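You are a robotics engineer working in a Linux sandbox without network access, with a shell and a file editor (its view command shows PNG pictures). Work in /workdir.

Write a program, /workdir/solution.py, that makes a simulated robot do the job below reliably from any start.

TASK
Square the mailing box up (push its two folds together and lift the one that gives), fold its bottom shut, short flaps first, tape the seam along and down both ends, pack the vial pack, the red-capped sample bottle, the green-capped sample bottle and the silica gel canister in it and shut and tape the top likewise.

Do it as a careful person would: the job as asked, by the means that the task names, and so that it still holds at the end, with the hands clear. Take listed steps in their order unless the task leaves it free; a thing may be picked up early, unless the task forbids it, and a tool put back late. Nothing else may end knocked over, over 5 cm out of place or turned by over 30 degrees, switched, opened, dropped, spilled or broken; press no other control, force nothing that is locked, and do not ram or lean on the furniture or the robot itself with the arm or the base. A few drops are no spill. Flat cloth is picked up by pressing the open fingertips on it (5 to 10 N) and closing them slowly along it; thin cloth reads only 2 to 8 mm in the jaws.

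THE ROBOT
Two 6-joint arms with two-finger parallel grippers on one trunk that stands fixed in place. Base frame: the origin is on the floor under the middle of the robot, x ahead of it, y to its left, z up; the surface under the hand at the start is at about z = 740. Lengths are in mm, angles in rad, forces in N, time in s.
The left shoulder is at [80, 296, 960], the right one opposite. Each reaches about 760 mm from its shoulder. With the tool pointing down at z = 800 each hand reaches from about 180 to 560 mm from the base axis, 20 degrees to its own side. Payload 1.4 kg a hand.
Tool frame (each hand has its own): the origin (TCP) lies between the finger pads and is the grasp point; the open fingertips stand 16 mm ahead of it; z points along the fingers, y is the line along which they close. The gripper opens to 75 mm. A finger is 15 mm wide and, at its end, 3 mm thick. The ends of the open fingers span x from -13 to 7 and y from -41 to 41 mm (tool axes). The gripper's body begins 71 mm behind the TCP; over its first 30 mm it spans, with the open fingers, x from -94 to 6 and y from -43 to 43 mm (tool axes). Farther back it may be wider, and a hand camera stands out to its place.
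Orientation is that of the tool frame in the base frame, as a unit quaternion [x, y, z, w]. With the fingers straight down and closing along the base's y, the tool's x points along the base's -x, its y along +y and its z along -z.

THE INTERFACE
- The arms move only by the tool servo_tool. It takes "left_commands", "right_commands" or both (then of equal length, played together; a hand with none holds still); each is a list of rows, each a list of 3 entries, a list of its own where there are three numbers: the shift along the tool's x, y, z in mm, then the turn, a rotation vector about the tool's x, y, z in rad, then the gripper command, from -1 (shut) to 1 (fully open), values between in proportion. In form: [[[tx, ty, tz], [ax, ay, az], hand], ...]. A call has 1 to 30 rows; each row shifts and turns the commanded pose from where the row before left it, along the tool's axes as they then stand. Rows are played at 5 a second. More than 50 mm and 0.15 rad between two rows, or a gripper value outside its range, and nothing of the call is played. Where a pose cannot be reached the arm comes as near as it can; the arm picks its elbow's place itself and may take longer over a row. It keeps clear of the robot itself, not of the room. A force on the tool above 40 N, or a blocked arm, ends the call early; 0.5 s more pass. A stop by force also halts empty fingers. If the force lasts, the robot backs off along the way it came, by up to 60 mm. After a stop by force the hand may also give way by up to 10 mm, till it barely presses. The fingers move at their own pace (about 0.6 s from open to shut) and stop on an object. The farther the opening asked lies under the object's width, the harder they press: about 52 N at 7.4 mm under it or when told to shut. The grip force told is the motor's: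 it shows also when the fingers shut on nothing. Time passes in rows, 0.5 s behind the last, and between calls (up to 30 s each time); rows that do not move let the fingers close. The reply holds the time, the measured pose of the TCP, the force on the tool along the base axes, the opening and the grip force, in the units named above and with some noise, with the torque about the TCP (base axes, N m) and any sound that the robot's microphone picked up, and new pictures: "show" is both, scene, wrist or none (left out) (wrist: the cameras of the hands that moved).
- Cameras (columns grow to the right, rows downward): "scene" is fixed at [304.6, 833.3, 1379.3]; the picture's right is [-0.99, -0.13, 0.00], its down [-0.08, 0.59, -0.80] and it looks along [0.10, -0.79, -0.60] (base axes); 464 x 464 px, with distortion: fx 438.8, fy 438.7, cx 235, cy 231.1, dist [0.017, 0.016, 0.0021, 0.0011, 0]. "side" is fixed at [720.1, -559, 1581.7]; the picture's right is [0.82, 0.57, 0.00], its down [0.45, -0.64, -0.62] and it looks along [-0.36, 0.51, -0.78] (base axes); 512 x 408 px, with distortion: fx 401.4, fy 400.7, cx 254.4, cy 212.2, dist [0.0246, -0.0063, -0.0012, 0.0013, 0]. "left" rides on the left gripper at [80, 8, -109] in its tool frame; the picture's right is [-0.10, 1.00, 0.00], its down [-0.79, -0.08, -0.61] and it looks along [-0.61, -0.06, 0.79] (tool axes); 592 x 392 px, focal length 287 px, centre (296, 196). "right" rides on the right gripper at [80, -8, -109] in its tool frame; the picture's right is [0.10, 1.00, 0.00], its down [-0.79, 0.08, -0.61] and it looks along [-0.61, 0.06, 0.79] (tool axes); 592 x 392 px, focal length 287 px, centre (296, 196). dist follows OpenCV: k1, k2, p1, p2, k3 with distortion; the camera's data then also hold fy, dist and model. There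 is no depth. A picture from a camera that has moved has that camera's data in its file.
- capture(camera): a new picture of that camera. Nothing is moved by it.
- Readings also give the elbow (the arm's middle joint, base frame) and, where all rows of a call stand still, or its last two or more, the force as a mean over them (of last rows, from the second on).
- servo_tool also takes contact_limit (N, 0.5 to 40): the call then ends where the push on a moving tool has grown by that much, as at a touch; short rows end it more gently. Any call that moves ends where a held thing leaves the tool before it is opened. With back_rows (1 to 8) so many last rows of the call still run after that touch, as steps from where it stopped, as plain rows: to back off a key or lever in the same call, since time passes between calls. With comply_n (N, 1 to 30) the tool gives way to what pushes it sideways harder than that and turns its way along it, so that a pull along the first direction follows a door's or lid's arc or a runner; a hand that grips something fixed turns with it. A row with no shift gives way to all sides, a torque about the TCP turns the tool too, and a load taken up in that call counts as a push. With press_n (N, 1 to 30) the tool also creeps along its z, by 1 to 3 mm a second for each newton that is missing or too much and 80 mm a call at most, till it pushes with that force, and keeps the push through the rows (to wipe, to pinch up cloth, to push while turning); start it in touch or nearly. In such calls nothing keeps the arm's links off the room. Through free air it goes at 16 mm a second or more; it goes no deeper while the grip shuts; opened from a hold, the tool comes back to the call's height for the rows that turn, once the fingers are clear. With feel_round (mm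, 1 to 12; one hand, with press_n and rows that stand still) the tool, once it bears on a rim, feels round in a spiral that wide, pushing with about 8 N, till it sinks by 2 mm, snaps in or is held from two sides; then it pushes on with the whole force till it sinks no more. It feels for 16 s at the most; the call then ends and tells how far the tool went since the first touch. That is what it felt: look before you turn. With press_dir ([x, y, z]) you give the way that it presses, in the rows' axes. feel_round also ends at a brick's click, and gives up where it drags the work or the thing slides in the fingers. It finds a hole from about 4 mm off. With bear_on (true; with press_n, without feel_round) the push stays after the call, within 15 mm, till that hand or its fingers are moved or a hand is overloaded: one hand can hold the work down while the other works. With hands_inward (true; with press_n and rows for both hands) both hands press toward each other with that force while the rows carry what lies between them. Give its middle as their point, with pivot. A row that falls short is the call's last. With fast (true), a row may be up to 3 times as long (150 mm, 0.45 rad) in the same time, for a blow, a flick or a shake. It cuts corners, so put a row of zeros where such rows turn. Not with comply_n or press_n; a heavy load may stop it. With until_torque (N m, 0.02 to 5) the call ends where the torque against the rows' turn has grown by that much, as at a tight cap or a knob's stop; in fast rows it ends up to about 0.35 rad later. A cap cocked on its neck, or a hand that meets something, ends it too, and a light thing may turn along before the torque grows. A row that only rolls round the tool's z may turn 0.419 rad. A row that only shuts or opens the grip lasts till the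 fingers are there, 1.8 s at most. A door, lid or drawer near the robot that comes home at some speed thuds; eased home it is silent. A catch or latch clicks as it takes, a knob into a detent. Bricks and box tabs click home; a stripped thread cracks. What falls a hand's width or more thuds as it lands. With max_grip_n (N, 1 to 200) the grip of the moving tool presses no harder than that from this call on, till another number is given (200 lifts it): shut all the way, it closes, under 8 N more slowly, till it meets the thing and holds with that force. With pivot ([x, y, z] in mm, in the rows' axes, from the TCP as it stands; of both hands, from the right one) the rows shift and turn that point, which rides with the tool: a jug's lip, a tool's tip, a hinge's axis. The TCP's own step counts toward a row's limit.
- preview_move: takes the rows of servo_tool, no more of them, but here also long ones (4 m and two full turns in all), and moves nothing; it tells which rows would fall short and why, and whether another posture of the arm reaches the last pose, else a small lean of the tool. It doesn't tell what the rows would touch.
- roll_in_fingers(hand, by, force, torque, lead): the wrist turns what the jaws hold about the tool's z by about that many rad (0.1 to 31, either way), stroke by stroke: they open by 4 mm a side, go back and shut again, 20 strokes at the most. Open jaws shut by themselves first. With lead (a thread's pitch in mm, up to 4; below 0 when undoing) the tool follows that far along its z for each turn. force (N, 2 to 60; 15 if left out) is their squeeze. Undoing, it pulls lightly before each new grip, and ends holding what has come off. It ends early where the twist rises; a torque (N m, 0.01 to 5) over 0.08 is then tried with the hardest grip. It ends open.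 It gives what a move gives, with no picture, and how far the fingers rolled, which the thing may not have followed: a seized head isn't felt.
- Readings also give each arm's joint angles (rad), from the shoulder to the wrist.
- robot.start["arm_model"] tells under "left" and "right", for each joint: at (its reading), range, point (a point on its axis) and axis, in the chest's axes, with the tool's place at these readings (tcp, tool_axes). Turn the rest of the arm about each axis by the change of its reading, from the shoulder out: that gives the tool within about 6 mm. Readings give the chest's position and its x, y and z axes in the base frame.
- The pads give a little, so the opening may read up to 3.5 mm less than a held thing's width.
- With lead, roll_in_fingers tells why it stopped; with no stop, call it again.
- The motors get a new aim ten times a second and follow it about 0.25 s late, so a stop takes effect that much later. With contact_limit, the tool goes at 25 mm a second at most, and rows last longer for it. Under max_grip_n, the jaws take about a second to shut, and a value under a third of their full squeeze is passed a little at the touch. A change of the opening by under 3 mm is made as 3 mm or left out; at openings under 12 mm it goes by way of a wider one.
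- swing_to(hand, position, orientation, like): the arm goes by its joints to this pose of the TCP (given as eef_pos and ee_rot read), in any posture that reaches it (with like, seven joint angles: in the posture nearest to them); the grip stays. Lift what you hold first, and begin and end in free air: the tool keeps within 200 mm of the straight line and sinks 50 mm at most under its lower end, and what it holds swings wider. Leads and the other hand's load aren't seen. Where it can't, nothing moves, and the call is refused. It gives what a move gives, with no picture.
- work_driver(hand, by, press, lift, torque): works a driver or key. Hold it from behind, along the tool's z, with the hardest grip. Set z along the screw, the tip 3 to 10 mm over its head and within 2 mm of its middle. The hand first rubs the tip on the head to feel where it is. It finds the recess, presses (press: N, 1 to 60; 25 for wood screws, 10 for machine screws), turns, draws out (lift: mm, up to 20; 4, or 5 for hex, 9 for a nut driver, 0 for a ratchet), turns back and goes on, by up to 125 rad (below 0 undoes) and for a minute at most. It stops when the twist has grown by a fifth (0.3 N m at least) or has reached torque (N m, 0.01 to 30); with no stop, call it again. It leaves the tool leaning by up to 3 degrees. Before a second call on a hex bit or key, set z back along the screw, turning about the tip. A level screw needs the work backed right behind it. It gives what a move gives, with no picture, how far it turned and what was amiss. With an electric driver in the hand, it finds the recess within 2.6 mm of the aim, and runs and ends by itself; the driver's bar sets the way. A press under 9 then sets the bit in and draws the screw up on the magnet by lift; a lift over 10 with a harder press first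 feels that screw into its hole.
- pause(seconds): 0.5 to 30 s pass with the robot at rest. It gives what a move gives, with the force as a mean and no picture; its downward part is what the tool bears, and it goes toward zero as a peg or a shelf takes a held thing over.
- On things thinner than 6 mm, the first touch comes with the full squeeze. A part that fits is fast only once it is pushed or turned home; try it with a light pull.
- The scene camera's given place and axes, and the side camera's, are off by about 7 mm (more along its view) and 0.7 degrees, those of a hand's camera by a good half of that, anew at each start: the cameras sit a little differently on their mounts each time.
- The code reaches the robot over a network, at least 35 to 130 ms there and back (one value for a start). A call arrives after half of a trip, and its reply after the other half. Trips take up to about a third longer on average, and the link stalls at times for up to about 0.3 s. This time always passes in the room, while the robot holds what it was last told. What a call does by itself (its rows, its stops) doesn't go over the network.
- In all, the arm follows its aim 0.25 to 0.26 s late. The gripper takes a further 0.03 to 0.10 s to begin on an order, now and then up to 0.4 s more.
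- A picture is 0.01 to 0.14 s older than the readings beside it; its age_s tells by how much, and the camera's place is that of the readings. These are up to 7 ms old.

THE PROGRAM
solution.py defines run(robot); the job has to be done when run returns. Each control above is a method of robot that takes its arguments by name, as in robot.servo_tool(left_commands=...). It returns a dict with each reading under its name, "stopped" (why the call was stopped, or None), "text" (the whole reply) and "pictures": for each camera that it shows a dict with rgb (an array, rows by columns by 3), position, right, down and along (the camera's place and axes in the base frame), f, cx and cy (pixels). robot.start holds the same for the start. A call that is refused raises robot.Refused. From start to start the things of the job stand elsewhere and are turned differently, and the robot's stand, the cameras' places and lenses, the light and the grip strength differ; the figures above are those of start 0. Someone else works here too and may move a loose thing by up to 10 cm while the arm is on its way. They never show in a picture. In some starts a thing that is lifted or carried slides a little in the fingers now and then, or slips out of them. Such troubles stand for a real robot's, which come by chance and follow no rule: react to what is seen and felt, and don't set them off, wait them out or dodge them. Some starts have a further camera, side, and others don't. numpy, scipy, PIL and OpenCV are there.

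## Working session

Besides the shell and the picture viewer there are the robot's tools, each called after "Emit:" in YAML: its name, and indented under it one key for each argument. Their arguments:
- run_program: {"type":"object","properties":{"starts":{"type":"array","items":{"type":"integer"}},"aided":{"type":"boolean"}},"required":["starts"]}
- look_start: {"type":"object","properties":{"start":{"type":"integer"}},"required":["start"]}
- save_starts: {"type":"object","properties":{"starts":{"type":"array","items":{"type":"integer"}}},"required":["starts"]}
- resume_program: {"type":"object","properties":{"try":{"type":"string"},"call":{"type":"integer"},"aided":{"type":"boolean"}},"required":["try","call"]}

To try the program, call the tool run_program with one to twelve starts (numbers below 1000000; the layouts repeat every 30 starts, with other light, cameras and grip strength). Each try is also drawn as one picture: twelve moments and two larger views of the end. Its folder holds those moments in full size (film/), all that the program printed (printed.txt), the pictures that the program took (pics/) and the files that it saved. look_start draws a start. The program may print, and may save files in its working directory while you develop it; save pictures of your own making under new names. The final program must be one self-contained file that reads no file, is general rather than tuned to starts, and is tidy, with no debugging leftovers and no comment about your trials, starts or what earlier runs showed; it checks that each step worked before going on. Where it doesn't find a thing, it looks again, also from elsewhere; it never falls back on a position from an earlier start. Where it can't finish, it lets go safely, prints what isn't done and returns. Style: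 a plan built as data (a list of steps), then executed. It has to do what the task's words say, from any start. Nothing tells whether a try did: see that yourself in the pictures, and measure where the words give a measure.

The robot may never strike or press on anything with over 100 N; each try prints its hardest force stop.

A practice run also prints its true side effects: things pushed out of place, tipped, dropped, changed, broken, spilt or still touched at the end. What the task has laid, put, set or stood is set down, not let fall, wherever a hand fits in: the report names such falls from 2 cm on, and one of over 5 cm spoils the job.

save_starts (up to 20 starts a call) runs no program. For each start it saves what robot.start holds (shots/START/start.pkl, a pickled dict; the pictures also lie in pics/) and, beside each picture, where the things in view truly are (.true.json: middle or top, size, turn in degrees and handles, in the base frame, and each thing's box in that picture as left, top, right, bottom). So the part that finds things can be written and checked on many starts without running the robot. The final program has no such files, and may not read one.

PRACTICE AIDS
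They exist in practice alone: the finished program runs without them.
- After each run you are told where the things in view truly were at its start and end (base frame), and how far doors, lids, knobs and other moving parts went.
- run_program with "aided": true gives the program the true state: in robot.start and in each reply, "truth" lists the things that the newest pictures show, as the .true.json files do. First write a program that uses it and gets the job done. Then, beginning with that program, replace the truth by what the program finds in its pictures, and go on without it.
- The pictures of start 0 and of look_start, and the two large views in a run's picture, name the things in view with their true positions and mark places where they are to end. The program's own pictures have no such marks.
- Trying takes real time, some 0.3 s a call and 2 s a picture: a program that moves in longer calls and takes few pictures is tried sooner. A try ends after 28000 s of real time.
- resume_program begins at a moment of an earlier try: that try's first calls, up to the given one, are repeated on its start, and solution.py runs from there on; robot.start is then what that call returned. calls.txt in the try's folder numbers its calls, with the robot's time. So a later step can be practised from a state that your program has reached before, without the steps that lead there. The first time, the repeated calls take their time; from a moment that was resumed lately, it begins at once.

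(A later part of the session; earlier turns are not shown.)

```bash
cd /workdir && cat src/a_geom.py src/b_arm.py src/c_rig.py
```

```text
"""Set up a mailing box, tape its bottom, pack four things into it, and shut and tape its top.

Lengths are in mm, forces in N and angles in degrees; joint angles alone are in rad. Poses are 4 x 4 matrices.
"""
from collections import namedtuple
from dataclasses import dataclass, field, replace

import cv2
import numpy as np
from scipy.spatial.transform import Rotation

TABLE = 740.0
HANDS = ("left", "right")
SIDE = {"left": 1, "right": -1}
X, Y, Z = np.eye(3)


class Trouble(Exception):
    """A step did not work."""


# ---------------------------------------------------------------- geometry

def vec(*values):
    return np.array(values, float)


def sin(angle):
    return np.sin(np.radians(angle))


def cos(angle):
    return np.cos(np.radians(angle))


def norm(v):
    return float(np.linalg.norm(v))


def unit(v):
    return v / norm(v)


def cross(a, b):
    return vec(a[1] * b[2] - a[2] * b[1], a[2] * b[0] - a[0] * b[2], a[0] * b[1] - a[1] * b[0])


def heading(angle):
    return vec(cos(angle), sin(angle), 0)


def azimuth(v):
    return float(np.degrees(np.arctan2(v[1], v[0])))


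def wrap(angle, period=360):
    return (angle + period / 2) % period - period / 2


def level(p, z=0.0):
    return vec(p[0], p[1], z)


def turn(axis, angle=1.0):
    """Rotation matrix for the rotation vector axis * angle."""
    size = norm(axis) * angle
    if abs(size) < 1e-9:
        return np.eye(3)
    x, y, z = unit(axis)
    k = np.array([[0, -z, y], [z, 0, -x], [-y, x, 0]])
    return np.eye(3) + sin(size) * k + (1 - cos(size)) * k @ k


def rotvec(rotation):
    return np.degrees(Rotation.from_matrix(rotation).as_rotvec())


def axes(z, x):
    """Rotation whose z axis is z and whose x axis lies as near to x as it can."""
    z = unit(z)
    x = unit(x - z * (x @ z))
    return np.array([x, cross(z, x), z]).T


def pose(place, rotation=np.eye(3)):
    result = np.eye(4)
    result[:3, :3], result[:3, 3] = rotation, place
    return result


def inverse(frame):
    return pose(-frame[:3, :3].T @ frame[:3, 3], frame[:3, :3].T)


def carry(frame, points):
    return points @ frame[:3, :3].T + frame[:3, 3]


def nudge(twist):
    return pose(twist[:3], turn(twist[3:]))


def gap_between(a, b):
    """The shift and the turn, along a's axes, that lead from pose a to pose b."""
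    step = inverse(a) @ b
    return np.r_[step[:3, 3], rotvec(step[:3, :3])]


def shifted(frame, shift):
    return pose(frame[:3, 3] + shift, frame[:3, :3])


def blend(a, b, part):
    return a @ nudge(gap_between(a, b) * part)


def beads(a, b, radius, count):
    """A row of balls (x, y, z, radius) from a to b."""
    return np.c_[np.linspace(a, b, count), np.full(count, radius)]


# ---------------------------------------------------------------- one arm

class Arm:
    """Kinematics of an arm, and the errors that lie between its readings and its true pose."""
    LOW = np.radians([-148, -88, 2, -88, -88, -118])
    HIGH = np.radians([148, 118, 175, 88, 88, 118])
    STIFFNESS = vec(80, 80, 80, 10, 10, 10)
    UPPER, FORE, BEND = 264.0, np.hypot(245, 60), np.arctan2(60, 245)

    def __init__(self, hand):
        self.base = vec(60, 300 * SIDE[hand], 959.8)
        self.errors = np.zeros(12)

    def chain(self, q):
        """The tool's pose, a point on each joint's axis, and those axes."""
        out = vec(np.cos(q[0]), np.sin(q[0]), 0)
        across = cross(Z, out)

        def way(pitch):
            return out * np.cos(pitch) - Z * np.sin(pitch)

        shoulder = self.base + 20 * out
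        elbow = shoulder + self.UPPER * way(q[1] - np.pi / 2)
        slope = q[1] + q[2] - np.pi / 2
        joint = elbow + self.FORE * way(slope - self.BEND)
        ahead, under = way(slope + q[3]), way(slope + q[3] + np.pi / 2)
        wrist = joint + 74 * ahead
        z = ahead * np.cos(q[4]) + across * np.sin(q[4])
        x = under * np.cos(q[5]) + cross(z, under) * np.sin(q[5])
        tool = pose(wrist + 166.3 * z + 44 * x, np.array([x, cross(z, x), z]).T)
        return (tool, np.array([self.base, shoulder, elbow, joint, wrist, wrist]),
                np.array([Z, across, across, across, -under, z]))

    def tool(self, q):
        return self.chain(q)[0]

    def solve(self, tool):
        """Joint angles for a pose, and by how far it lies within reach."""
        x, z = tool[:3, 0], tool[:3, 2]
        wrist = tool[:3, 3] - 166.3 * z - 44 * x - self.base
        swing = np.arctan2(wrist[1], wrist[0])
        out = vec(np.cos(swing), np.sin(swing), 0)
        pitch = np.arctan2(-z[2], z @ out)
        under = -out * np.sin(pitch) - Z * np.cos(pitch)
        far, high = wrist @ out - 20 - 74 * np.cos(pitch), wrist[2] + 74 * np.sin(pitch)
        span, a, b = np.hypot(far, high), self.UPPER, self.FORE
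        lift = np.arctan2(far, high) - np.arccos(np.clip((a * a + span * span - b * b) / (2 * a * span), -1, 1))
        bend = np.arccos(np.clip((span * span - a * a - b * b) / (2 * a * b), -1, 1)) + self.BEND
        yaw = np.arcsin(np.clip(z @ cross(Z, out), -1, 1))
        roll = np.arctan2(cross(under, x) @ z, under @ x)
        return vec(swing, lift, bend, pitch - lift - bend + np.pi / 2, yaw, roll), a + b - span

    def slack(self, tool):
        q, spare = self.solve(tool)
        return np.r_[np.degrees(np.minimum(q - self.LOW, self.HIGH - q)), spare]

    def reachable(self, tool, least=2.5):
        """The nearest pose that keeps a little way from the joints' ends."""
        weights = vec(1, 1, 1, 1.15, 1.15, 1.15)
        for _ in range(25):
            slack = self.slack(tool)
            worst = int(np.argmin(slack))
            if slack[worst] >= least - 0.05:
                break
            slope = vec(*[self.slack(tool @ nudge(e * weights * 0.01))[worst] - slack[worst] for e in np.eye(6)]) / 0.01
            step = slope * (least - slack[worst]) / (slope @ slope + 1e-6)
            tool = tool @ nudge(step * weights * min(1, 15 / (norm(step) + 1e-9)))
        return tool

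    def footing(self, errors):
        return pose(self.base) @ nudge(errors[6:12]) @ pose(-self.base)

    def true_pose(self, reading, errors=None):
        errors = self.errors if errors is None else errors
        q = self.solve(reading)[0]
        return self.footing(errors) @ self.tool(q + np.radians(errors[:6])) @ inverse(self.tool(q)) @ reading

    def order(self, tool, force=np.zeros(3), at=None, torque=np.zeros(3)):
        """The pose to command so that the tool truly stands at `tool` while it exerts that force and torque."""
        tool = inverse(self.footing(self.errors)) @ tool
        q = self.solve(tool)[0]
        plain, points, joint_axes = self.chain(q)
        lever = (tool[:3, 3] if at is None else at) - points
        load = np.cross(joint_axes, lever) @ force / 1000 + joint_axes @ torque
        return self.tool(q + load / self.STIFFNESS - np.radians(self.errors[:6])) @ inverse(plain) @ tool

    def balls(self, tool, width):
        """Balls that cover the arm and its hand."""
        q = self.solve(tool)[0]
        _, shoulder, elbow, joint, wrist, _ = self.chain(q)[1]
        parts = [beads(shoulder, elbow, 55, 7), beads(elbow, joint, 70, 6), beads(joint, wrist, 52, 3),
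                 beads(wrist, carry(tool, vec(-44, 0, -110)), 48, 3),
                 beads(carry(tool, vec(0, 0, -125)), carry(tool, vec(80, 0, -109)), 24, 4)]
        for side in (-1, 1):
            y = side * (width / 2 + 5)
            for a, b, radius in ((vec(-3, y, 8), vec(-10, y, -70), 14), (vec(-15, y, -5), vec(-75, y, -70), 18),
                                 (vec(-75, 30 * side, -88), vec(-10, 30 * side, -88), 30)):
                parts.append(beads(carry(tool, a), carry(tool, b), radius, 5))
        return np.vstack(parts)


# ---------------------------------------------------------------- both arms

NONE = np.zeros(3)
DOWN = np.diag([-1.0, 1.0, -1.0])
SHUT, OPEN = -1.0, 1.0
Goal = namedtuple("Goal", "tool grip force at torque", defaults=(None, NONE, None, NONE))
Goal.__doc__ = "A true pose of the tool, its grip (None: as it is), and the force that it is to exert at a point."


def opening(width):
    return float(np.clip(width / 37.5 - 1, SHUT, OPEN))


def touching(point, rotation, tip, grip=None, force=NONE):
    """The goal that has the hand's point `tip` at `point`, and pushes there."""
    return Goal(pose(point - rotation @ tip, rotation), grip, force, point)


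def gazing(hand, eye, target, roll=0.0):
    """The goal that has the hand's camera at `eye` and the target in the part of its picture that is free."""
    back = level(vec(60, 300 * SIDE[hand], 0) - eye)
    rotation = axes(target - eye, back + 0.3 * norm(back) * Z) @ turn(Z, roll) @ turn(Y, 17)
    return touching(eye, rotation, vec(80, 8 * SIDE[hand], -109))


class Rig:
    """Moves the arms to true poses, and keeps what the robot last told."""

    def __init__(self, robot):
        self.robot, self.reply, self.heard = robot, robot.start, []
        self.arms = {hand: Arm(hand) for hand in HANDS}
        self.eyes = Eyes(self.arms)
        self.pictures = dict(robot.start["pictures"])
        self.fixed = [name for name in ("scene", "side") if name in self.pictures]
        self.mounts = {hand: inverse(self.reading(hand)) @ camera_pose(self.pictures[hand]) for hand in HANDS}
        self.aim = {hand: self.reading(hand) for hand in HANDS}
        self.grip = {hand: opening(self.width(hand)) for hand in HANDS}
        self.adrift, self.held = set(), np.zeros((0, 4))

    def call(self, control, **arguments):
        try:
            reply = getattr(self.robot, control)(**arguments)
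        except self.robot.Refused as reason:
            raise Trouble(f"the robot refused a move ({reason})") from None
        if "left_eef_pos" in reply:
            self.reply = reply
        self.heard += [line for line in reply["text"].split("\n") if line.startswith("heard")]
        return reply

    def reading(self, hand):
        return pose(self.reply[hand + "_eef_pos"], Rotation.from_quat(self.reply[hand + "_ee_rot"]).as_matrix())

    def tool(self, hand):
        return self.arms[hand].true_pose(self.reading(hand))

    def point(self, hand, tip=NONE):
        return carry(self.tool(hand), tip)

    def width(self, hand):
        return self.reply[hand + "_width"]

    def outlook(self, name):
        """The camera's last picture, placed where the camera stands now: it tells what a new one would cover."""
        balls = np.vstack([self.arms[hand].balls(self.tool(hand), self.width(hand)) for hand in HANDS if hand != name] + [self.load()])
        view = View(name, self.pictures[name], self.reading(name) if name in HANDS else None, balls)
        if name in HANDS:
            view.frame = view.given = view.reading @ self.mounts[name]
            view.hide_gripper(self.width(name))
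        view.frame = self.eyes.camera(view)
        return view

    def view(self, name):
        self.pictures[name] = self.call("capture", camera=name)["pictures"][name]
        if name in HANDS:
            self.mounts[name] = inverse(self.reading(name)) @ camera_pose(self.pictures[name])
        return self.outlook(name)

    def load(self):
        """Balls that cover what the right hand holds."""
        return np.c_[carry(self.tool("right"), self.held[:, :3]), self.held[:, 3]]

    def within_reach(self, hand, tool, least=5):
        """The pose, leant outward about the grasp point as far as the arm needs."""
        axis = unit(cross(level(tool[:3, 3] - self.arms[hand].base), Z))
        poses = [pose(tool[:3, 3], turn(axis, lean) @ tool[:3, :3]) for lean in range(0, 61, 2)]
        return max(poses, key=lambda p: min(self.slack(hand, Goal(p)), least))

    def slack(self, hand, goal):
        return self.arms[hand].slack(self.order(hand, goal)).min()

    def order(self, hand, goal):
        return self.arms[hand].order(goal.tool, goal.force, goal.at, goal.torque)

    def rows(self, starts, ends, pace, swing):
        """Commanded poses, one dict for each row, that lead the hands straight from starts to ends."""
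        gaps = [gap_between(starts[hand], ends[hand]) for hand in ends]
        count = int(max(max(norm(gap[:3]) / pace, norm(gap[3:]) / swing) for gap in gaps) + 0.999) or 1
        for count in count * 2 ** np.arange(4):
            rows = [{hand: self.arms[hand].reachable(blend(starts[hand], ends[hand], (i + 1) / count)) for hand in ends}
                    for i in range(count)]
            gaps = np.array([gap_between(a[hand], b[hand]) for a, b in zip([starts] + rows, rows) for hand in ends])
            if np.linalg.norm(gaps[:, :3], axis=1).max() < 49.5 and np.linalg.norm(gaps[:, 3:], axis=1).max() < 8.5:
                return rows
        raise Trouble("a path leaves the arm's reach")

    def play(self, paths, pace, swing, hold, **options):
        """paths: for each hand a list of (commanded pose, grip). Returns why the robot stopped early, if it did."""
        now, grips, table = {hand: self.aim[hand] for hand in paths}, dict(self.grip), []
        for i in range(max(map(len, paths.values()))):
            stage = {hand: path[min(i, len(path) - 1)] for hand, path in paths.items()}
            grips = {hand: grips[hand] if grip is None else grip for hand, (_, grip) in stage.items()}
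            table += [(row, grips) for row in self.rows(now, {hand: s[0] for hand, s in stage.items()}, pace, swing)]
            now = table[-1][0]
        table += table[-1:] * hold
        for first in range(0, len(table), 30):
            commands = {hand + "_commands": [] for hand in paths}
            for row, grips in table[first:first + 30]:
                for hand in paths:
                    step = gap_between(self.aim[hand], row[hand])
                    commands[hand + "_commands"].append([step[:3].tolist(), np.radians(step[3:]).tolist(), float(grips[hand])])
                    self.aim[hand], self.grip[hand] = row[hand], grips[hand]
            try:
                reply = self.call("servo_tool", **commands, **options)
            except Trouble:
                self.lose_aim()
                raise
            if reply["stopped"] or "out of reach" in reply["text"]:
                self.lose_aim()
                return reply["stopped"] or "out of reach"
        return None

    def lose_aim(self):
        self.aim, self.adrift = {hand: self.reading(hand) for hand in HANDS}, set(HANDS)

    def move(self, pace=25, swing=7, hold=0, options=None, **goals):
        """Leads each named hand straight through its goal or list of goals."""
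        paths = {hand: [(self.order(hand, goal), goal.grip) for goal in ([path] if isinstance(path, Goal) else path)]
                 for hand, path in goals.items()}
        stopped = self.play(paths, pace, swing, hold, **options or {})
        if stopped:
            raise Trouble(f"a move was cut short ({stopped})")

    def travel(self, pace=40, **goals):
        """Takes each named hand through free air to its goal, turning all joints evenly."""
        paths = {}
        for hand, goal in goals.items():
            arm = self.arms[hand]
            end = arm.reachable(self.order(hand, goal))
            first, last = arm.solve(self.aim[hand])[0], arm.solve(end)[0]
            paths[hand] = [(arm.tool(q), goal.grip) for q in np.linspace(first, last, 7)[1:-1]] + [(end, goal.grip)]
        stopped = self.play(paths, pace, 8.2, 0)
        if stopped:
            raise Trouble(f"a move was cut short ({stopped})")
        for hand in self.adrift & set(goals):
            aim = self.aim[hand]
            self.call("swing_to", hand=hand, position=aim[:3, 3].tolist(), like=list(self.reply[hand + "_joint angles"]),
                      orientation=Rotation.from_matrix(aim[:3, :3]).as_quat().tolist())
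            self.adrift.discard(hand)

    def settle(self, tolerance=2.0, **goals):
        """Moves to the goals in free air and takes out what the joints' friction and sag leave."""
        self.move(pace=15, hold=1, **goals)
        for _ in range(2):
            misses = {hand: gap_between(self.tool(hand), goal.tool) for hand, goal in goals.items()}
            if all(norm(miss[:3]) < tolerance for miss in misses.values()):
                break
            self.play({hand: [(self.aim[hand] @ nudge(np.clip(miss * 0.85, -10, 10)), None)] for hand, miss in misses.items()}, 10, 4, 1)

    def set_grip(self, hand, grip, **options):
        self.play({hand: [(self.aim[hand], grip)]}, 25, 7, 2, **options)

    def pause(self, seconds):
        self.call("pause", seconds=seconds)
```

```bash
cd /workdir && cat src/d_vision.py
```

```text
# ---------------------------------------------------------------- the box's shape

CARD = 3.5
LONG, SHORT = 240.0, 170.0
WALL_HEIGHTS = vec(101, 94, 101, 94)
FLAP, SLOT = 86.0, 7.0
CUBE = np.array([(a, b, c) for a in (-1, 1) for b in (-1, 1) for c in (-1, 1)], float)


@dataclass(frozen=True)
class Box:
    """Frame in the middle of the tube: x along the long walls, z along the tube.

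    The sides count from the long wall at -y through +x. flaps[0] are at -z, flaps[1] at +z; 0 is open, 90 is shut.
    """
    frame: np.ndarray
    shear: float = 90.0
    flaps: np.ndarray = field(default_factory=lambda: np.zeros((2, 4)))

    def changed(self, by):
        """Shifted and turned along the base's axes (6 numbers), sheared (1) and with its flaps moved (8)."""
        frame = pose(self.frame[:3, 3] + by[:3], turn(by[3:6]) @ self.frame[:3, :3])
        return Box(frame, self.shear + by[6], self.flaps + by[7:].reshape(2, 4))

    @property
    def middle(self):
        return carry(self.frame, vec(SHORT / 2 * cos(self.shear), SHORT / 2 * (sin(self.shear) - 1), 0))

    def corners(self):
        """The eight corners of each of the four walls and the eight flaps."""
        lean = SHORT * heading(self.shear)
        start = vec(-LONG / 2, -SHORT / 2, 0) + np.array([0 * X, LONG * X, LONG * X + lean, lean])
        run = np.roll(start, -1, 0) - start
        length = np.linalg.norm(run, axis=1)[:, None]
        along = run / length
        out = np.c_[along[:, 1], -along[:, 0], np.zeros(4)]
        middle, rise = start + run / 2 + out * CARD / 2, WALL_HEIGHTS[:, None] / 2 * Z
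        centres, halves = [middle], [(run / 2, out * CARD / 2, rise)]
        for end, angles in zip((-1, 1), self.flaps[:, :, None]):
            way = end * Z * cos(angles) - out * sin(angles)
            face = out * cos(angles) + end * Z * sin(angles)
            centres.append(middle + end * rise + way * FLAP / 2)
            halves.append((along * (length - SLOT) / 2, face * CARD / 2, way * FLAP / 2))
        halves = np.concatenate([np.stack(h, 1) for h in halves])
        return carry(self.frame, np.concatenate(centres)[:, None] + CUBE @ halves)


# ---------------------------------------------------------------- pictures

def camera_pose(picture):
    return pose(picture["position"], axes(vec(*picture["along"]), vec(*picture["right"])))


class View:
    """One picture. `reading` is the pose read for the hand that carries the camera, if one does."""

    def __init__(self, name, picture, reading, balls):
        self.name, self.reading, self.balls, self.rgb = name, reading, balls, picture["rgb"]
        self.focal = vec(picture["f"], picture.get("fy") or picture["f"])
        self.centre = vec(picture["cx"], picture["cy"])
        self.dist = np.zeros(5) if picture.get("dist") is None else np.array(picture["dist"], float)
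        self.given = self.frame = camera_pose(picture)
        self.masks = None
        self.size = vec(*self.rgb.shape[1::-1])
        self.colour = cv2.GaussianBlur(self.rgb.astype(np.float32), (0, 0), 0.7)
        red, green, blue = np.moveaxis(self.colour + 6, 2, 0)
        self.warmth = red - blue
        self.tan = ((red > 1.3 * blue) & (red < 2.1 * green) & (green > 1.08 * blue) & (red > green)).astype(np.float32)
        self.free = np.ones(self.rgb.shape[:2], np.float32)

    def hide_gripper(self, width):
        finger = np.array([(7, -2, 18), (-14, -2, 18), (7, 6, 18), (-14, 6, 18),
                           (7, -2, -71), (-96, -2, -71), (7, 30, -71), (-96, 30, -71)], float)
        parts = [(finger + Y * width / 2) * vec(1, side, 1) for side in (-1, 1)]
        for part in parts + [vec(-44, 0, -100) + CUBE * vec(54, 55, 34)]:
            pixels = self.project(carry(self.reading, part))
            cv2.fillConvexPoly(self.free, cv2.convexHull(pixels.astype(np.int32)), 0)
        self.free = cv2.erode(self.free, np.ones((21, 21), np.uint8))

    def project(self, points, frame=None):
        frame = self.frame if frame is None else frame
        local = (points - frame[:3, 3]) @ frame[:3, :3]
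        flat = np.clip(local[..., :2] / np.maximum(local[..., 2:], 1), -6, 6)
        x, y = flat[..., 0], flat[..., 1]
        k1, k2, p1, p2, k3 = self.dist
        r = np.minimum(x * x + y * y, 1.5)
        bent = np.stack([x * k + 2 * p1 * x * y + p2 * (r + 2 * x * x), y * k + p1 * (r + 2 * y * y) + 2 * p2 * x * y], -1)
        return bent * self.focal + self.centre - 0.5

    @staticmethod
    def sample(image, pixels):
        pixels = pixels.astype(np.float32)
        values = cv2.remap(image, np.atleast_2d(pixels[..., 0]), np.atleast_2d(pixels[..., 1]), cv2.INTER_LINEAR)
        return values.reshape(pixels.shape[:-1] + image.shape[2:])

    def sees(self, points):
        """Which of the points lie in the picture and are not behind an arm."""
        pixels = self.project(points)
        seen = (self.sample(self.free, pixels) > 0.99) & (pixels > 4).all(-1) & (pixels < self.size - 5).all(-1)
        rays = points - self.frame[:3, 3]
        reach = np.linalg.norm(rays, axis=-1, keepdims=True)
        centres = self.balls[:, :3] - self.frame[:3, 3]
        depth = rays / reach @ centres.T
        near = (centres ** 2).sum(1) - depth ** 2 < self.balls[:, 3] ** 2
        return seen & ~(near & (depth > 0) & (depth < reach + 40)).any(-1)

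    def silhouette(self, corners):
        """The mask that convex solids cover, and each solid's outline as a ring of corner numbers."""
        mask, rings = np.zeros(self.rgb.shape[:2], np.uint8), []
        for solid in self.project(corners).astype(np.float32):
            ring = cv2.convexHull(solid, returnPoints=False)[:, 0]
            cv2.fillConvexPoly(mask, np.round(solid[ring] * 8).astype(np.int32), 1, shift=3)
            rings.append(ring)
        return mask, rings

    def rim(self, corners):
        """Points on the solids' common outline, as weights of all their corners; their normals; their edges."""
        mask, rings = self.silhouette(corners)
        flat, count = corners.reshape(-1, 3), corners.shape[1]
        pixels = self.project(flat)
        mixes, normals, edges = [], [], []
        for solid, ring in enumerate(rings):
            ring = ring + solid * count
            for a, b in zip(ring, np.roll(ring, -1)):
                run = pixels[b] - pixels[a]
                if norm(run) < 10:
                    continue
                number = int(min(24, norm(run) / 4))
                mix = np.zeros((number, len(flat)))
                mix[:, b] = (np.arange(number) + 1) / (number + 1)
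                mix[:, a] = 1 - mix[:, b]
                mixes.append(mix)
                normals += [vec(run[1], -run[0]) / norm(run)] * number
                edges += [len(mixes)] * number
        if not mixes:
            return np.zeros((0, len(flat))), np.zeros((0, 2)), np.zeros(0, int)
        mixes, normals, edges = np.vstack(mixes), np.array(normals), np.array(edges)
        outside = self.project(mixes @ flat)[:, None] + normals[:, None] * vec(2.2, 3.5, 5)[:, None]
        keep = (self.sample(mask.astype(np.float32), outside).max(1) < 0.3) & self.sees(mixes @ flat)
        return mixes[keep], normals[keep], edges[keep]

    def find_edges(self, pixels, normals, reach):
        """How far along each normal the card ends; nan where it does not."""
        steps = np.arange(-reach - 3, reach + 4.0)
        line = pixels[:, None] + normals[:, None] * steps[:, None]
        warmth, tan, free = (self.sample(image, line) for image in (self.warmth, self.tan, self.free))
        drop = warmth[:, :-2] - warmth[:, 2:]
        before, peak, after = drop[:, 1:-3], drop[:, 2:-2], drop[:, 3:-1]
        inside = np.maximum(tan[:, :-6], tan[:, 1:-5]) > 0.5
        fits = (peak >= before) & (peak > after) & (peak > 6) & inside & (tan[:, 6:] < 0.5) & (free[:, 6:] > 0.99)
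        score = fits * np.sqrt(np.abs(peak)) / (1 + (2 * steps[3:-3] / reach) ** 2)
        rows, best = np.arange(len(pixels)), score.argmax(1)
        a, b, c = before[rows, best], peak[rows, best], after[rows, best]
        return np.where(fits[rows, best], steps[3:-3][best] + (c - a) / (2 * (2 * b - a - c) + 1e-6), np.nan)


Fit = namedtuple("Fit", "box share counts doubt errors spread")
Fit.__doc__ = "The fitted box, the share of its outline that was found, each view's (found, visible) points, and the spreads."


class Eyes:
    """Fits the box's outline to pictures, and with it the errors of both arms and of all cameras."""
    SLOTS = {"left": slice(0, 18), "right": slice(18, 36), "scene": slice(36, 42), "side": slice(42, 48)}
    ARM_SPREAD = [1.5, 2, 2, 2.5, 2.5, 1.5] + [8, 6, 5, 0.8, 0.8, 0.3] + [3, 3, 3, 0.35, 0.35, 0.35]
    CAMERA_SPREAD = [7, 7, 12, 0.7, 0.7, 0.7]
    WOBBLE = vec(0.6, 0.6, 0.6, 0.12, 0.12, 0.12)

    def __init__(self, arms):
        self.arms = arms
        self.errors = np.zeros(48)
        self.spread = np.diag(vec(*self.ARM_SPREAD * 2, *self.CAMERA_SPREAD * 2) ** 2)

    def camera(self, view, errors=None):
        """Where a view's camera truly stood."""
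        own = self.errors[self.SLOTS[view.name]] if errors is None else errors
        if view.reading is None:
            return view.given @ nudge(own)
        return self.arms[view.name].true_pose(view.reading, own) @ inverse(view.reading) @ view.given @ nudge(own[12:])

    def sensitivity(self, view):
        own = self.errors[self.SLOTS[view.name]]
        base = self.camera(view, own)
        return np.array([gap_between(base, self.camera(view, own + e * 0.01)) for e in np.eye(len(own))]).T / 0.01

    def fit(self, views, box, loose, reaches=(24, 16, 10, 6, 4, 3)):
        free, known = np.flatnonzero(loose), len(self.errors)
        first = known + len(free)
        prior = np.zeros((first + 6 * len(views),) * 2)
        prior[:known, :known] = np.linalg.inv(self.spread)
        prior[known:, known:] = np.diag(np.r_[loose[free], np.tile(self.WOBBLE, len(views))] ** -2.0)
        state, change = np.zeros(len(prior)), np.zeros(15)
        slopes = [self.sensitivity(view) for view in views]
        for reach in np.repeat(reaches, 2):
            corners = box.changed(change).corners()
            moved = [box.changed(change + e * 0.01).corners().reshape(-1, 3) for e in np.eye(15)[free]]
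            normal, pull, counts = prior.copy(), -prior @ state, np.zeros((len(views), 2))
            for number, view in enumerate(views):
                slot, own = self.SLOTS[view.name], slice(first + 6 * number, first + 6 * number + 6)
                view.frame = self.camera(view, self.errors[slot] + state[slot]) @ nudge(state[own])
                mixes, normals, edges = view.rim(corners)
                if len(mixes) < 8:
                    continue
                points = mixes @ corners.reshape(-1, 3)
                pixels = view.project(points)
                offsets = view.find_edges(pixels, normals, reach)
                weights = np.nan_to_num((1 + (offsets / (0.4 * reach)) ** 2) ** -2.0)
                counts[number] = (np.abs(offsets) < 2).sum(), len(offsets)
                weights /= (np.bincount(edges)[edges] / 2 + 2) * (0.15 * reach) ** 2
                others = [view.project(points, view.frame @ nudge(e * 0.01)) for e in np.eye(6)]
                others += [view.project(mixes @ c) for c in moved]
                rates = ((np.array(others) - pixels) * normals).sum(-1).T / 0.01
                rows = np.zeros((len(pixels), len(prior)))
                rows[:, own], rows[:, slot], rows[:, known:first] = rates[:, :6], rates[:, :6] @ slopes[number], rates[:, 6:]
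                normal += rows.T @ (rows * weights[:, None])
                pull += rows.T @ (weights * np.nan_to_num(offsets))
            state += np.linalg.solve(normal, pull)
            change[free] = state[known:first]
        doubt, others = np.zeros(15), np.r_[:known, first:len(prior)]
        doubt[free] = np.sqrt(np.diag(np.linalg.inv(normal))[known:first])
        spread = np.linalg.inv(normal[np.ix_(others, others)])
        return Fit(box.changed(change), counts[:, 0].sum() / max(counts[:, 1].sum(), 40), counts, doubt,
                   self.errors + state[:known], spread[:known, :known])

    def learn(self, fit):
        self.errors, self.spread = fit.errors, fit.spread
        for hand, arm in self.arms.items():
            arm.errors = self.errors[self.SLOTS[hand]][:12]


def looseness(shift=0.0, yaw=0.0, shear=0.0, lower=(0, 0, 0, 0), upper=(0, 0, 0, 0), tilt=0.0):
    """How far each of the box's 15 numbers may be from what is expected."""
    return vec(shift, shift, 3 * tilt, tilt, tilt, yaw, shear, *lower, *upper)


def flat_box(centre, angle):
    """The flat box with the given middle; `angle` points to the fold that gives."""
    along = heading(angle)
    return Box(pose(level(centre, TABLE + CARD + SHORT / 2) - along * SHORT / 2, axes(cross(along, Z), along)), 2.2)


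def upright_box(centre, angle, flaps):
    """The box standing on its lower flaps, open or shut; `angle` is the azimuth of its length."""
    height = WALL_HEIGHTS[0] / 2 + (2 if flaps[0, 0] > 45 else FLAP)
    return Box(pose(level(centre, TABLE + height), turn(Z, angle)), 90.0, flaps)


class Chart:
    """A grid of 5 mm cells on the table, onto which pictures are laid."""
    CELL = 5.0
    XY = np.stack(np.meshgrid(np.arange(0, 900, CELL), np.arange(-800, 800, CELL), indexing="ij"), -1)

    @classmethod
    def lay(cls, view, image, height):
        """The image's values on the cells at that height, and which of the cells the view sees."""
        points = np.dstack([cls.XY, np.full(cls.XY.shape[:2], height)])
        return view.sample(image, view.project(points)), view.sees(points[::2, ::2]).repeat(2, 0).repeat(2, 1)

    @classmethod
    def distance(cls, place):
        return np.linalg.norm(cls.XY - place[:2], axis=-1)


def spot_flat_box(views):
    """Roughly where the flat box lies: the tan patch that best matches its outline."""
    layers = [Chart.lay(view, view.tan, TABLE + 10) for view in views]
    evidence = sum((2 * tan - 1) * seen for tan, seen in layers) / np.maximum(sum(seen for _, seen in layers), 1)
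    offsets = np.stack(np.meshgrid(*[np.arange(-280, 281, Chart.CELL)] * 2, indexing="ij"), -1)
    best = (0, None)
    for angle in range(-180, 0, 5):
        beyond = (np.abs(offsets @ turn(Z, angle)[:2, :2]) - vec(205, 136)).max(-1)
        scores = cv2.filter2D(evidence, -1, np.select([beyond < 0, beyond < 30], [1.0, -1.0]), borderType=cv2.BORDER_CONSTANT)
        cell = np.unravel_index(scores.argmax(), scores.shape)
        if scores[cell] > best[0]:
            best = (scores[cell], flat_box(Chart.XY[cell], angle))
    if best[0] < 2000:
        raise Trouble("the flat box is not in sight")
    return best[1]


def flat_place(box):
    """The middle of the flat box, and the azimuth of the fold that gives."""
    return level(box.frame[:3, 3] + box.frame[:3, 0] * SHORT / 2, TABLE), azimuth(box.frame[:3, 0])


def right_way_round(views, box):
    """The slots between the upper flaps lie off the middle, away from the fold that gives."""
    centre, angle = flat_place(box)
    grid = np.stack(np.meshgrid(np.arange(-52, -17.0), np.r_[-125:-60:5, 65:130:5], [11.0], indexing="ij"), -1)[:, :, 0]

    def slot_darkness(way):
        points, darkness = carry(pose(centre, turn(Z, way)), grid), []
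        for view in views:
            seen = view.sees(points).all(0)
            if seen.sum() > 5:
                profile = view.sample(view.colour[..., 0], view.project(points))[:, seen].mean(1)
                darkness.append(1 - profile.min() / np.median(profile))
        return np.mean(darkness or [0])

    return flat_box(centre, max((angle, angle + 180), key=slot_darkness))
```

```bash
cd /workdir && cat src/e_things.py src/f_job.py src/g_arrange.py src/z_plan.py
```

```text
# ---------------------------------------------------------------- the loose things

def disc(*radii):
    return np.array([r * heading(a + r) for r in radii for a in range(0, 360, 20)])


def oblong(x0, x1, y0, y1):
    """Points round a rectangle."""
    xs, ys = np.linspace(x0, x1, 14), np.linspace(y0, y1, 5)
    return np.array([(x, y, 0) for x in xs for y in (y0, y1)] + [(x, y, 0) for x in (x0, x1) for y in ys])


@dataclass(frozen=True)
class Kind:
    """What a thing looks like from above: points on its top that have its colour, and points round it that have not."""
    name: str
    colour: str
    height: float
    radius: float
    inside: np.ndarray
    outside: np.ndarray
    period: float = 0.0


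VIALS = Kind("vial pack", "white", 38, 19, np.vstack([oblong(-36, 36, -15, 18), oblong(-30, 30, -12, 2)]),
             np.vstack([oblong(-42, 42, -21, 24), oblong(-50, 50, -28, 31)]), 180)
RED = Kind("red-capped sample bottle", "red", 70, 13, disc(5, 11), disc(16, 22))
GREEN = Kind("green-capped sample bottle", "green", 70, 13, disc(5, 11), disc(16, 22))
CANISTER = Kind("silica gel canister", "white", 42, 22, disc(10, 20), disc(25, 33))
GUN = Kind("tape gun", "blue", 54, 37, np.vstack([disc(20, 34), oblong(-180, -72, -32, -17) - 8 * Z]),
           np.vstack([disc(41, 48), oblong(-200, -58, -39, -10) - 8 * Z]), 360)
ITEMS = (VIALS, RED, GREEN, CANISTER)


def colours(view):
    """Masks of the colours that tell the things apart, judged against the table's own blue."""
    red, green, blue = np.moveaxis(view.colour + 6, 2, 0)
    cool = np.log(blue / red)
    laid, seen = Chart.lay(view, np.dstack([cool, green]), TABLE)
    laid = laid[seen & (laid[..., 0] > 0.12) & (Chart.distance(400 * X) < 550)]
    tint, light = np.median(laid, 0) if len(laid) > 20 else (0.35, 110)
    masks = {"red": (red > 1.4 * green) & (green < 1.22 * blue),
             "green": (green > 1.25 * red) & (green > 1.12 * blue),
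             "white": (cool < 0.3 * tint) & (cool > -0.3) & (green > 0.9 * light) & (red < 1.2 * green) & (green < 1.15 * red),
             "blue": (cool > 1.2 * tint + 0.17) & (blue > green),
             "table": (cool > 0.5 * tint) & (cool < 1.25 * tint + 0.15) & (blue > green)}
    return {name: mask.astype(np.float32) for name, mask in masks.items()}


def match(kind, views, places):
    """How well the thing fits the pictures at each place (x, y, angle): 1 at best."""
    points = np.vstack([kind.inside, kind.outside])
    c, s = cos(places[:, 2:]), sin(places[:, 2:])
    world = np.stack([places[:, :1] + c * points[:, 0] - s * points[:, 1], places[:, 1:2] + s * points[:, 0] + c * points[:, 1],
                      np.broadcast_to(points[:, 2] + TABLE + kind.height, (len(places), len(points)))], -1)
    total, count = np.zeros(world.shape[:2]), np.full(world.shape[:2], 1e-6)
    for view in views:
        middle = world[len(world) // 2].mean(0)
        if view.sees(middle + disc(0, 25)).mean() > 0.3:
            pixels, ray = view.project(world), view.frame[:3, 3] - middle
            weight = view.sample(view.free, pixels) * unit(ray)[2] ** 2 / norm(ray)
            total, count = total + weight * view.sample(view.masks[kind.colour], pixels), count + weight
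    share = np.where(count > 1e-4, total / count, 0.5)
    return share[:, :len(kind.inside)].mean(1) - share[:, len(kind.inside):].mean(1)


def spot(kind, views, near=None, radius=140, taken=()):
    """The pose on the table of a thing that the views show, or None."""
    evidence, count = 0, 0.3
    for view in views:
        view.masks = view.masks or colours(view)
        mask, seen = Chart.lay(view, view.masks[kind.colour], TABLE + kind.height)
        evidence, count = evidence + mask * seen, count + seen
    offsets = np.hypot(*np.mgrid[-12:13, -12:13]) * Chart.CELL
    core, ring = offsets < kind.radius, (offsets > kind.radius + 6) & (offsets < kind.radius + 22)
    scores = cv2.filter2D(evidence / count, -1, core / core.sum() - ring / ring.sum())
    if near is not None:
        scores[Chart.distance(near) > radius] = 0
    for place in taken:
        scores[Chart.distance(place) < 35] = 0
    best = (0.5, None)
    for _ in range(5):
        cell = np.unravel_index(scores.argmax(), scores.shape)
        if scores[cell] < 0.15:
            break
        place = vec(*Chart.XY[cell], 0)
        scores[Chart.distance(place) < 30] = 0
        for step, turns in ((4, np.arange(-kind.period / 2, kind.period / 2 + 1, 5)), (2, np.arange(-6, 7, 1.5)), (1, np.arange(-2, 2.1, 0.5))):
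            shifts = np.arange(-3, 4) * step
            places = place + np.stack(np.meshgrid(shifts, shifts, turns if kind.period else [0]), -1).reshape(-1, 3)
            fits = match(kind, views, places)
            place = places[fits > fits.max() - 0.01].mean(0) if step < 4 else places[fits.argmax()]
        if fits.max() > best[0]:
            best = (fits.max(), pose(level(place, TABLE), turn(Z, place[2])))
    return best[1]


def bare_table(views):
    """The cells of the chart where the pictures show the table top."""
    votes, count = 0, 0
    for view in views:
        view.masks = view.masks or colours(view)
        mask, seen = Chart.lay(view, view.masks["table"], TABLE)
        votes, count = votes + mask * seen, count + seen
    return cv2.medianBlur((votes > 0.34 * count + 0.1).astype(np.uint8), 5) > 0


# ---------------------------------------------------------------- the job's state, and looking

VIEWPOINTS = [(270, 220, 1000, 90), (510, 220, 1000, 120), (450, 160, 1060, -90), (270, 400, 1060, -90), (270, 160, 1000, -60)]
TIP = vec(0, 0, 16)


class Job:
    def __init__(self, robot):
        self.rig = Rig(robot)
        self.box = self.table = self.gun_home = self.gun_in_hand = None
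        self.things = {}


def mirrored(hand, x, y, z):
    """A place given for the left hand, or its mirror image for the right."""
    return vec(x, y * SIDE[hand], z)


def overlook(job, *hands):
    """Takes the hands up and back to where their cameras see the box."""
    target = vec(430, 0, TABLE) if job.box is None else level(job.box.middle, job.box.corners()[..., 2].mean())
    job.rig.travel(**{hand: gazing(hand, mirrored(hand, 200, 290, 1170), target)._replace(grip=OPEN) for hand in hands})


def sure(fit, loose):
    limits = np.r_[2.2, 2.2, 4, 2, 2, 0.9, 3, np.full(8, np.inf)]
    return fit.share > 0.8 and fit.counts[:, 0].sum() > 60 and (fit.doubt < np.maximum(limits, 0.05 * loose)).all()


def search(job, views, loose):
    """Fits the box from where it is expected; failing that, from places round about."""
    eyes = job.rig.eyes
    fit = eyes.fit(views, job.box, loose)
    if fit.share < 0.8:
        starts = [np.r_[far * heading(way), 0, 0, 20 * (-1) ** (way // 45) * (far < 60), np.zeros(9)]
                  for far in (45, 95) for way in range(0, 360, 45)]
        rough = max((eyes.fit(views, job.box.changed(start), loose * 1.5, (30, 20, 12, 6)) for start in starts), key=lambda f: f.share)
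        fit = max(fit, eyes.fit(views, rough.box, loose, (10, 6, 4, 3)), key=lambda f: f.share)
    return fit


def look(job, loose, free=HANDS):
    """Finds the box again, with one camera after another until that is sure; the free hands may move for it."""
    rig, views = job.rig, []
    for moved in ((), free):
        if moved:
            overlook(job, *moved)
        worth = {}
        for name in moved or (*HANDS, *rig.fixed):
            outlook = rig.outlook(name)
            worth[name] = len(outlook.rim(job.box.corners())[0]) * (norm(outlook.frame[:3, 3] - job.box.middle) > 230)
        for name in sorted((name for name in worth if worth[name] > 30), key=worth.get, reverse=True):
            views.append(rig.view(name))
            fit = search(job, views, loose)
            if sure(fit, loose):
                job.box = fit.box
                return fit
    raise Trouble("the box is not where it should be")


def survey(job):
    """Finds the flat box, and learns the arms' and cameras' errors from pictures of it. Then finds the other things."""
    rig = job.rig
    overlook(job, *HANDS)
    views = [rig.view(name) for name in (*rig.fixed, *HANDS)]
    box = rig.eyes.fit(views, spot_flat_box(views), looseness(25, 6), (40, 24, 16, 10, 6, 4)).box
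    box = right_way_round(views, box)
    target = np.clip(flat_place(box)[0], vec(380, -90, 0), vec(500, 90, TABLE))
    for x, y, z, roll in VIEWPOINTS:
        rig.travel(**{hand: gazing(hand, mirrored(hand, x, y, z), target, roll * SIDE[hand]) for hand in HANDS})
        rig.pause(0.5)
        views += [rig.view(hand) for hand in HANDS]
    rig.travel(**{hand: gazing(hand, mirrored(hand, 260, 400, 1130), mirrored(hand, 420, 440, TABLE)) for hand in HANDS})
    rig.pause(0.5)
    views += [rig.view(hand) for hand in HANDS]
    fit = rig.eyes.fit(views, box, looseness(25, 6), (40, 24, 16, 10, 6, 4, 3, 3))
    if fit.share < 0.8 or (fit.counts[:, 0] < 0.5 * fit.counts[:, 1] - 10).any():
        raise Trouble("the pictures of the flat box do not agree")
    rig.eyes.learn(fit)
    job.box, job.table, job.things = fit.box, bare_table(views), {}
    for kind in (*ITEMS, GUN):
        job.things[kind.name] = find(job, kind, views)
    job.gun_home = job.things[GUN.name]


def find(job, kind, views, near=None):
    """Where a thing stands: by these views, or else by new ones from other places."""
    rig, others = job.rig, [place[:3, 3] for name, place in job.things.items() if name != kind.name]
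    hands = sorted(HANDS, key=lambda hand: 0 if near is None else -near[1] * SIDE[hand])
    stations = [(hand, x, y) for hand in hands for x, y in ((400, 330), (540, 150), (300, 130), (520, 480))]
    while True:
        place = spot(kind, views, near, taken=others)
        if place is not None:
            return place
        if not stations:
            raise Trouble(f"the {kind.name} is not in sight")
        hand, x, y = stations.pop(0)
        rig.travel(**{hand: gazing(hand, mirrored(hand, 170 + 0.3 * x, 130 + 0.6 * y, 1170), mirrored(hand, x, y, TABLE))})
        views, near = [rig.view(hand)], None


# ---------------------------------------------------------------- picking up and setting down

FLAT_PLACE, FLAT_ANGLE = vec(430, -45, TABLE), -90
GRASP_HEIGHT = {VIALS.name: 33, RED.name: 69, GREEN.name: 69, CANISTER.name: 35}
GRASP_WIDTH = {VIALS.name: 45, RED.name: 27, GREEN.name: 27, CANISTER.name: 44}
GENTLE, HARD = {"max_grip_n": 18}, {"max_grip_n": 200}


def obstacles(job, but=None):
    """Balls that cover the things on the table."""
    shapes = {VIALS.name: beads(vec(-20, 0, 16), vec(20, 0, 16), 28, 3), CANISTER.name: beads(20 * Z, 20 * Z, 28, 1),
              GUN.name: np.vstack([beads(vec(-180, -24, 29), vec(100, -50, 29), 25, 10), beads(10 * Z, 10 * Z, 62, 1)])}
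    balls = [beads(-1000 * Z, -1000 * Z, 1, 1)]
    for name, place in job.things.items():
        if name != but:
            shape = shapes.get(name, beads(20 * Z, 52 * Z, 20, 2))
            balls.append(np.c_[carry(place, shape[:, :3]), shape[:, 3]])
    return np.vstack(balls)


def clearance(a, b):
    return (np.linalg.norm(a[:, None, :3] - b[None, :, :3], axis=2) - a[:, None, 3] - b[None, :, 3]).min()


def grasp_pose(job, hand, kind, place, lean=0):
    """The pose in which the hand holds the thing at that place with most room, and how much room that is."""
    rig, point, others = job.rig, place[:3, 3] + GRASP_HEIGHT[kind.name] * Z, obstacles(job, kind.name)
    outward = azimuth(point - rig.arms[hand].base)
    angles = azimuth(place[:3, 0]) + vec(0, 180) if kind.period else outward + np.arange(-100, 101, 10)

    def room(tool):
        balls = rig.arms[hand].balls(tool, GRASP_WIDTH[kind.name] + 24)
        column = np.hypot(*(balls[-34:, :2] - rig.arms[hand].base[:2]).T) - balls[-34:, 3] - 85
        return min(rig.slack(hand, Goal(tool)), clearance(balls, others) + 4, column.min(), 25) - abs(wrap(azimuth(-tool[:3, 0]) - outward)) / 50

    tool = max((pose(point, turn(Z, angle) @ turn(Y, -lean) @ DOWN) for angle in angles), key=room)
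    return tool, room(tool)


def above(job, hand, tool, height, grip=None):
    return Goal(job.rig.within_reach(hand, shifted(tool, height * Z)), grip)


def holds(job, hand, kind):
    return abs(job.rig.width(hand) - GRASP_WIDTH[kind.name]) < 9


def pick(job, hand, kind, lean=0):
    """Takes the thing, looking at it again from close by, and lifts it. Returns the thing's pose in the hand."""
    rig, wide = job.rig, opening(GRASP_WIDTH[kind.name] + 26)
    tool = grasp_pose(job, hand, kind, job.things[kind.name], lean)[0]
    rig.travel(**{hand: above(job, hand, tool, 170, OPEN)})
    for _ in range(4):
        rig.move(hold=1, **{hand: above(job, hand, tool, 75, OPEN)})
        job.things[kind.name] = place = find(job, kind, [rig.view(hand)], tool[:3, 3])
        before, (tool, room) = tool, grasp_pose(job, hand, kind, place, lean)
        if norm(tool[:3, 3] - before[:3, 3]) < 20 and norm(rig.point(hand) - tool[:3, 3]) < 110:
            break
        rig.travel(**{hand: above(job, hand, tool, 170, OPEN)})
    if room < -6:
        raise Trouble(f"there is no room to take the {kind.name}")
    rig.move(**{hand: above(job, hand, tool, 65, wide)})
    rig.settle(**{hand: Goal(shifted(tool, 32 * Z))})
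    rig.play({hand: [(shifted(rig.aim[hand], -32 * Z), None)]}, 10, 4, 1)
    rig.set_grip(hand, SHUT, **GENTLE)
    held = inverse(tool) @ shifted(place, (tool[2, 3] - rig.point(hand)[2]) * Z)
    if not holds(job, hand, kind):
        rig.set_grip(hand, OPEN)
        raise Trouble(f"the fingers missed the {kind.name}")
    rig.move(pace=15, **{hand: [above(job, hand, tool, 30), above(job, hand, tool, 110)]})
    return held


def reaches(job, hand, kind, place):
    """The least lean with which the hand has room to take the thing there, or None."""
    return next((lean for lean in (0, 12, 24, 36, 48) if grasp_pose(job, hand, kind, place, lean)[1] > 2), None)


# ---------------------------------------------------------------- making room

def flat_outline(centre, angle, margin):
    """The chart's cells that the flat box covers there."""
    return (np.abs((Chart.XY - centre[:2]) @ turn(Z, angle)[:2, :2]) < vec(205, 137) + margin).all(-1)


def next_flat_place(centre, angle):
    """Where the next push takes the flat box: it comes away from the back of the table before it turns far."""
    shift, swing = FLAT_PLACE - centre, wrap(FLAT_ANGLE - angle)
    if abs(swing) > 35 and shift[0] < -30:
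        swing = 0
    return centre + shift * min(1, 130 / (norm(shift) + 1e-6)), angle + np.clip(swing, -36, 36)


def work_area(job):
    """The cells that the box, the hands and the gun will sweep, widened by a thing's size."""
    x, y = np.moveaxis(Chart.XY, 2, 0)
    area = (y < 275) & ((y > -345) | (x > 350))
    centre, angle = flat_place(job.box)
    for _ in range(8):
        after, turned = next_flat_place(centre, angle)
        for part in (0, 0.33, 0.67):
            area |= flat_outline(centre + (after - centre) * part, angle + (turned - angle) * part, 50)
        centre, angle = after, turned
    return area


def parking_place(job, hand, kind, lean):
    """A place on bare table, outside the work area, where the hand can set the thing down and take it again."""
    edge = cv2.distanceTransform(job.table.astype(np.uint8), cv2.DIST_L2, 3) * Chart.CELL
    apart = np.min([Chart.distance(ball) - ball[3] for ball in obstacles(job, kind.name)[1:]], 0)
    out = Chart.distance(job.rig.arms[hand].base)
    score = np.minimum(edge, 55) * 2 + np.minimum(apart, 95) - np.abs(out - 340) / 8 - Chart.distance(job.things[kind.name][:3, 3]) / 20
    score[work_area(job) | (edge < (50 if kind.period else 27)) | (apart < 45) | (out < 205) | (out > 470)] = -np.inf
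    score[Chart.XY[..., 1] * SIDE[hand] < 0] = -np.inf
    while score.max() > -np.inf:
        point = level(Chart.XY[np.unravel_index(score.argmax(), score.shape)], TABLE)
        place = pose(point, turn(Z, azimuth(point - job.rig.arms[hand].base)))
        if min(grasp_pose(job, hand, kind, place, angle)[1] for angle in (0, lean)) > 1:
            return place
        score[Chart.distance(point) < 18] = -np.inf
    return None


def park(job, kind):
    """Sets a thing aside if it stands in the way or where it could not be taken upright later."""
    rig, place = job.rig, job.things[kind.name]
    hands = sorted(HANDS, key=lambda hand: -place[1, 3] * SIDE[hand])
    if not work_area(job)[Chart.distance(place[:3, 3]) < (30 if kind.period else 5)].any() and reaches(job, hands[0], kind, place) == 0:
        return
    for hand in hands:
        lean = reaches(job, hand, kind, place)
        target = None if lean is None else parking_place(job, hand, kind, lean)
        if target is not None:
            break
    else:
        raise Trouble(f"there is no place for the {kind.name}")
    held = pick(job, hand, kind, lean)
    tool = shifted(grasp_pose(job, hand, kind, target, lean)[0], (-(held[:3, :3].T @ held[:3, 3])[2] - GRASP_HEIGHT[kind.name]) * Z)
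    rig.travel(pace=30, **{hand: above(job, hand, tool, 115)})
    rig.move(pace=15, **{hand: Goal(shifted(tool, 15 * Z))})
    rig.settle(**{hand: Goal(shifted(tool, -1 * Z))})
    if not holds(job, hand, kind):
        raise Trouble(f"the {kind.name} slipped out of the fingers")
    rig.set_grip(hand, opening(GRASP_WIDTH[kind.name] + 22))
    job.things[kind.name] = target
    rig.move(pace=20, **{hand: [above(job, hand, tool, 40), above(job, hand, tool, 150)]})


def prodding(job, hand, point, press=0.0, drag=NONE):
    """Shut fingertips at the point, leaning outward as far as the arm needs."""
    out = level(point - job.rig.arms[hand].base)
    lean = np.interp(norm(out), (350, 480, 620), (10, 22, 48))
    return touching(point, axes(unit(out) * sin(lean) - Z * cos(lean), -out), TIP, SHUT, drag - press * Z)


def slide(job, centre, after, swing, offsets, press):
    """Pushes the box over the table with a fingertip of each hand on its top."""
    rig = job.rig

    def points(part):
        return {hand: centre + (after - centre) * part + turn(Z, swing * part) @ offsets[hand] for hand in HANDS}

    def goals(part, force, up=0, pull=0.0, extra=None):
        ahead = points(part + 0.01)
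        return {hand: prodding(job, hand, point + up * Z + (extra[hand] if extra else 0), force, pull * unit(ahead[hand] - point + 1e-9))
                for hand, point in points(part).items()}

    def path(*stages):
        return {hand: [stage[hand] for stage in stages] for hand in HANDS}

    rig.travel(**goals(0, 0, 60))
    rig.move(pace=10, hold=1, **path(goals(0, 0, 6), goals(0, press)))
    starts = {hand: rig.point(hand, TIP) - point for hand, point in points(0).items()}
    rig.move(pace=9, hold=1, **path(*[goals(part, press, pull=0.35 * press) for part in np.linspace(0, 1, 5)]))
    extra = {hand: NONE for hand in HANDS}
    for _ in range(3):
        lags = {hand: level(point + starts[hand] - rig.point(hand, TIP)) for hand, point in points(1).items()}
        if max(map(norm, lags.values())) < 3:
            break
        extra = {hand: extra[hand] + np.clip(lags[hand], -15, 15) for hand in HANDS}
        rig.move(pace=6, hold=1, **goals(1, press, pull=0.35 * press, extra=extra))
    rig.move(pace=12, **path(goals(1, press), goals(1, 0), goals(1, 0, 50)))


def place_flat_box(job):
    for _ in range(7):
        overlook(job, *HANDS)
        look(job, looseness(30, 10))
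        centre, angle = flat_place(job.box)
        if norm(centre - FLAT_PLACE) < 16 and abs(wrap(angle - FLAT_ANGLE)) < 5:
            return
        after, turned = next_flat_place(centre, angle)
        nearer = np.clip(vec(400, 0, TABLE) - centre, -35, 35)
        offsets = {hand: nearer + 10 * Z + turn(Z, (angle - turned) / 2) @ mirrored(hand, 0, 85, 0) for hand in HANDS}
        slide(job, centre, after, turned - angle, offsets, 6)
        job.box = flat_box(after, turned)
    raise Trouble("the flat box will not slide into place")


# ---------------------------------------------------------------- the plan

Step = namedtuple("Step", "name act arguments tries", defaults=((), 3))
PLAN = [
    Step("find the box and the things", survey),
    *[Step(f"make room: {kind.name}", park, (kind,)) for kind in ITEMS],
    Step("slide the flat box into reach", place_flat_box),
]


def execute(job, steps):
    for number, step in enumerate(steps):
        for _ in range(step.tries):
            try:
                step.act(job, *step.arguments)
                break
            except Trouble as trouble:
                print(f"{step.name}: {trouble}")
                return
        else:
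            print("Not done:", "; ".join(step.name for step in steps[number:]))
            return


def run(robot):
    execute(Job(robot), PLAN)
```

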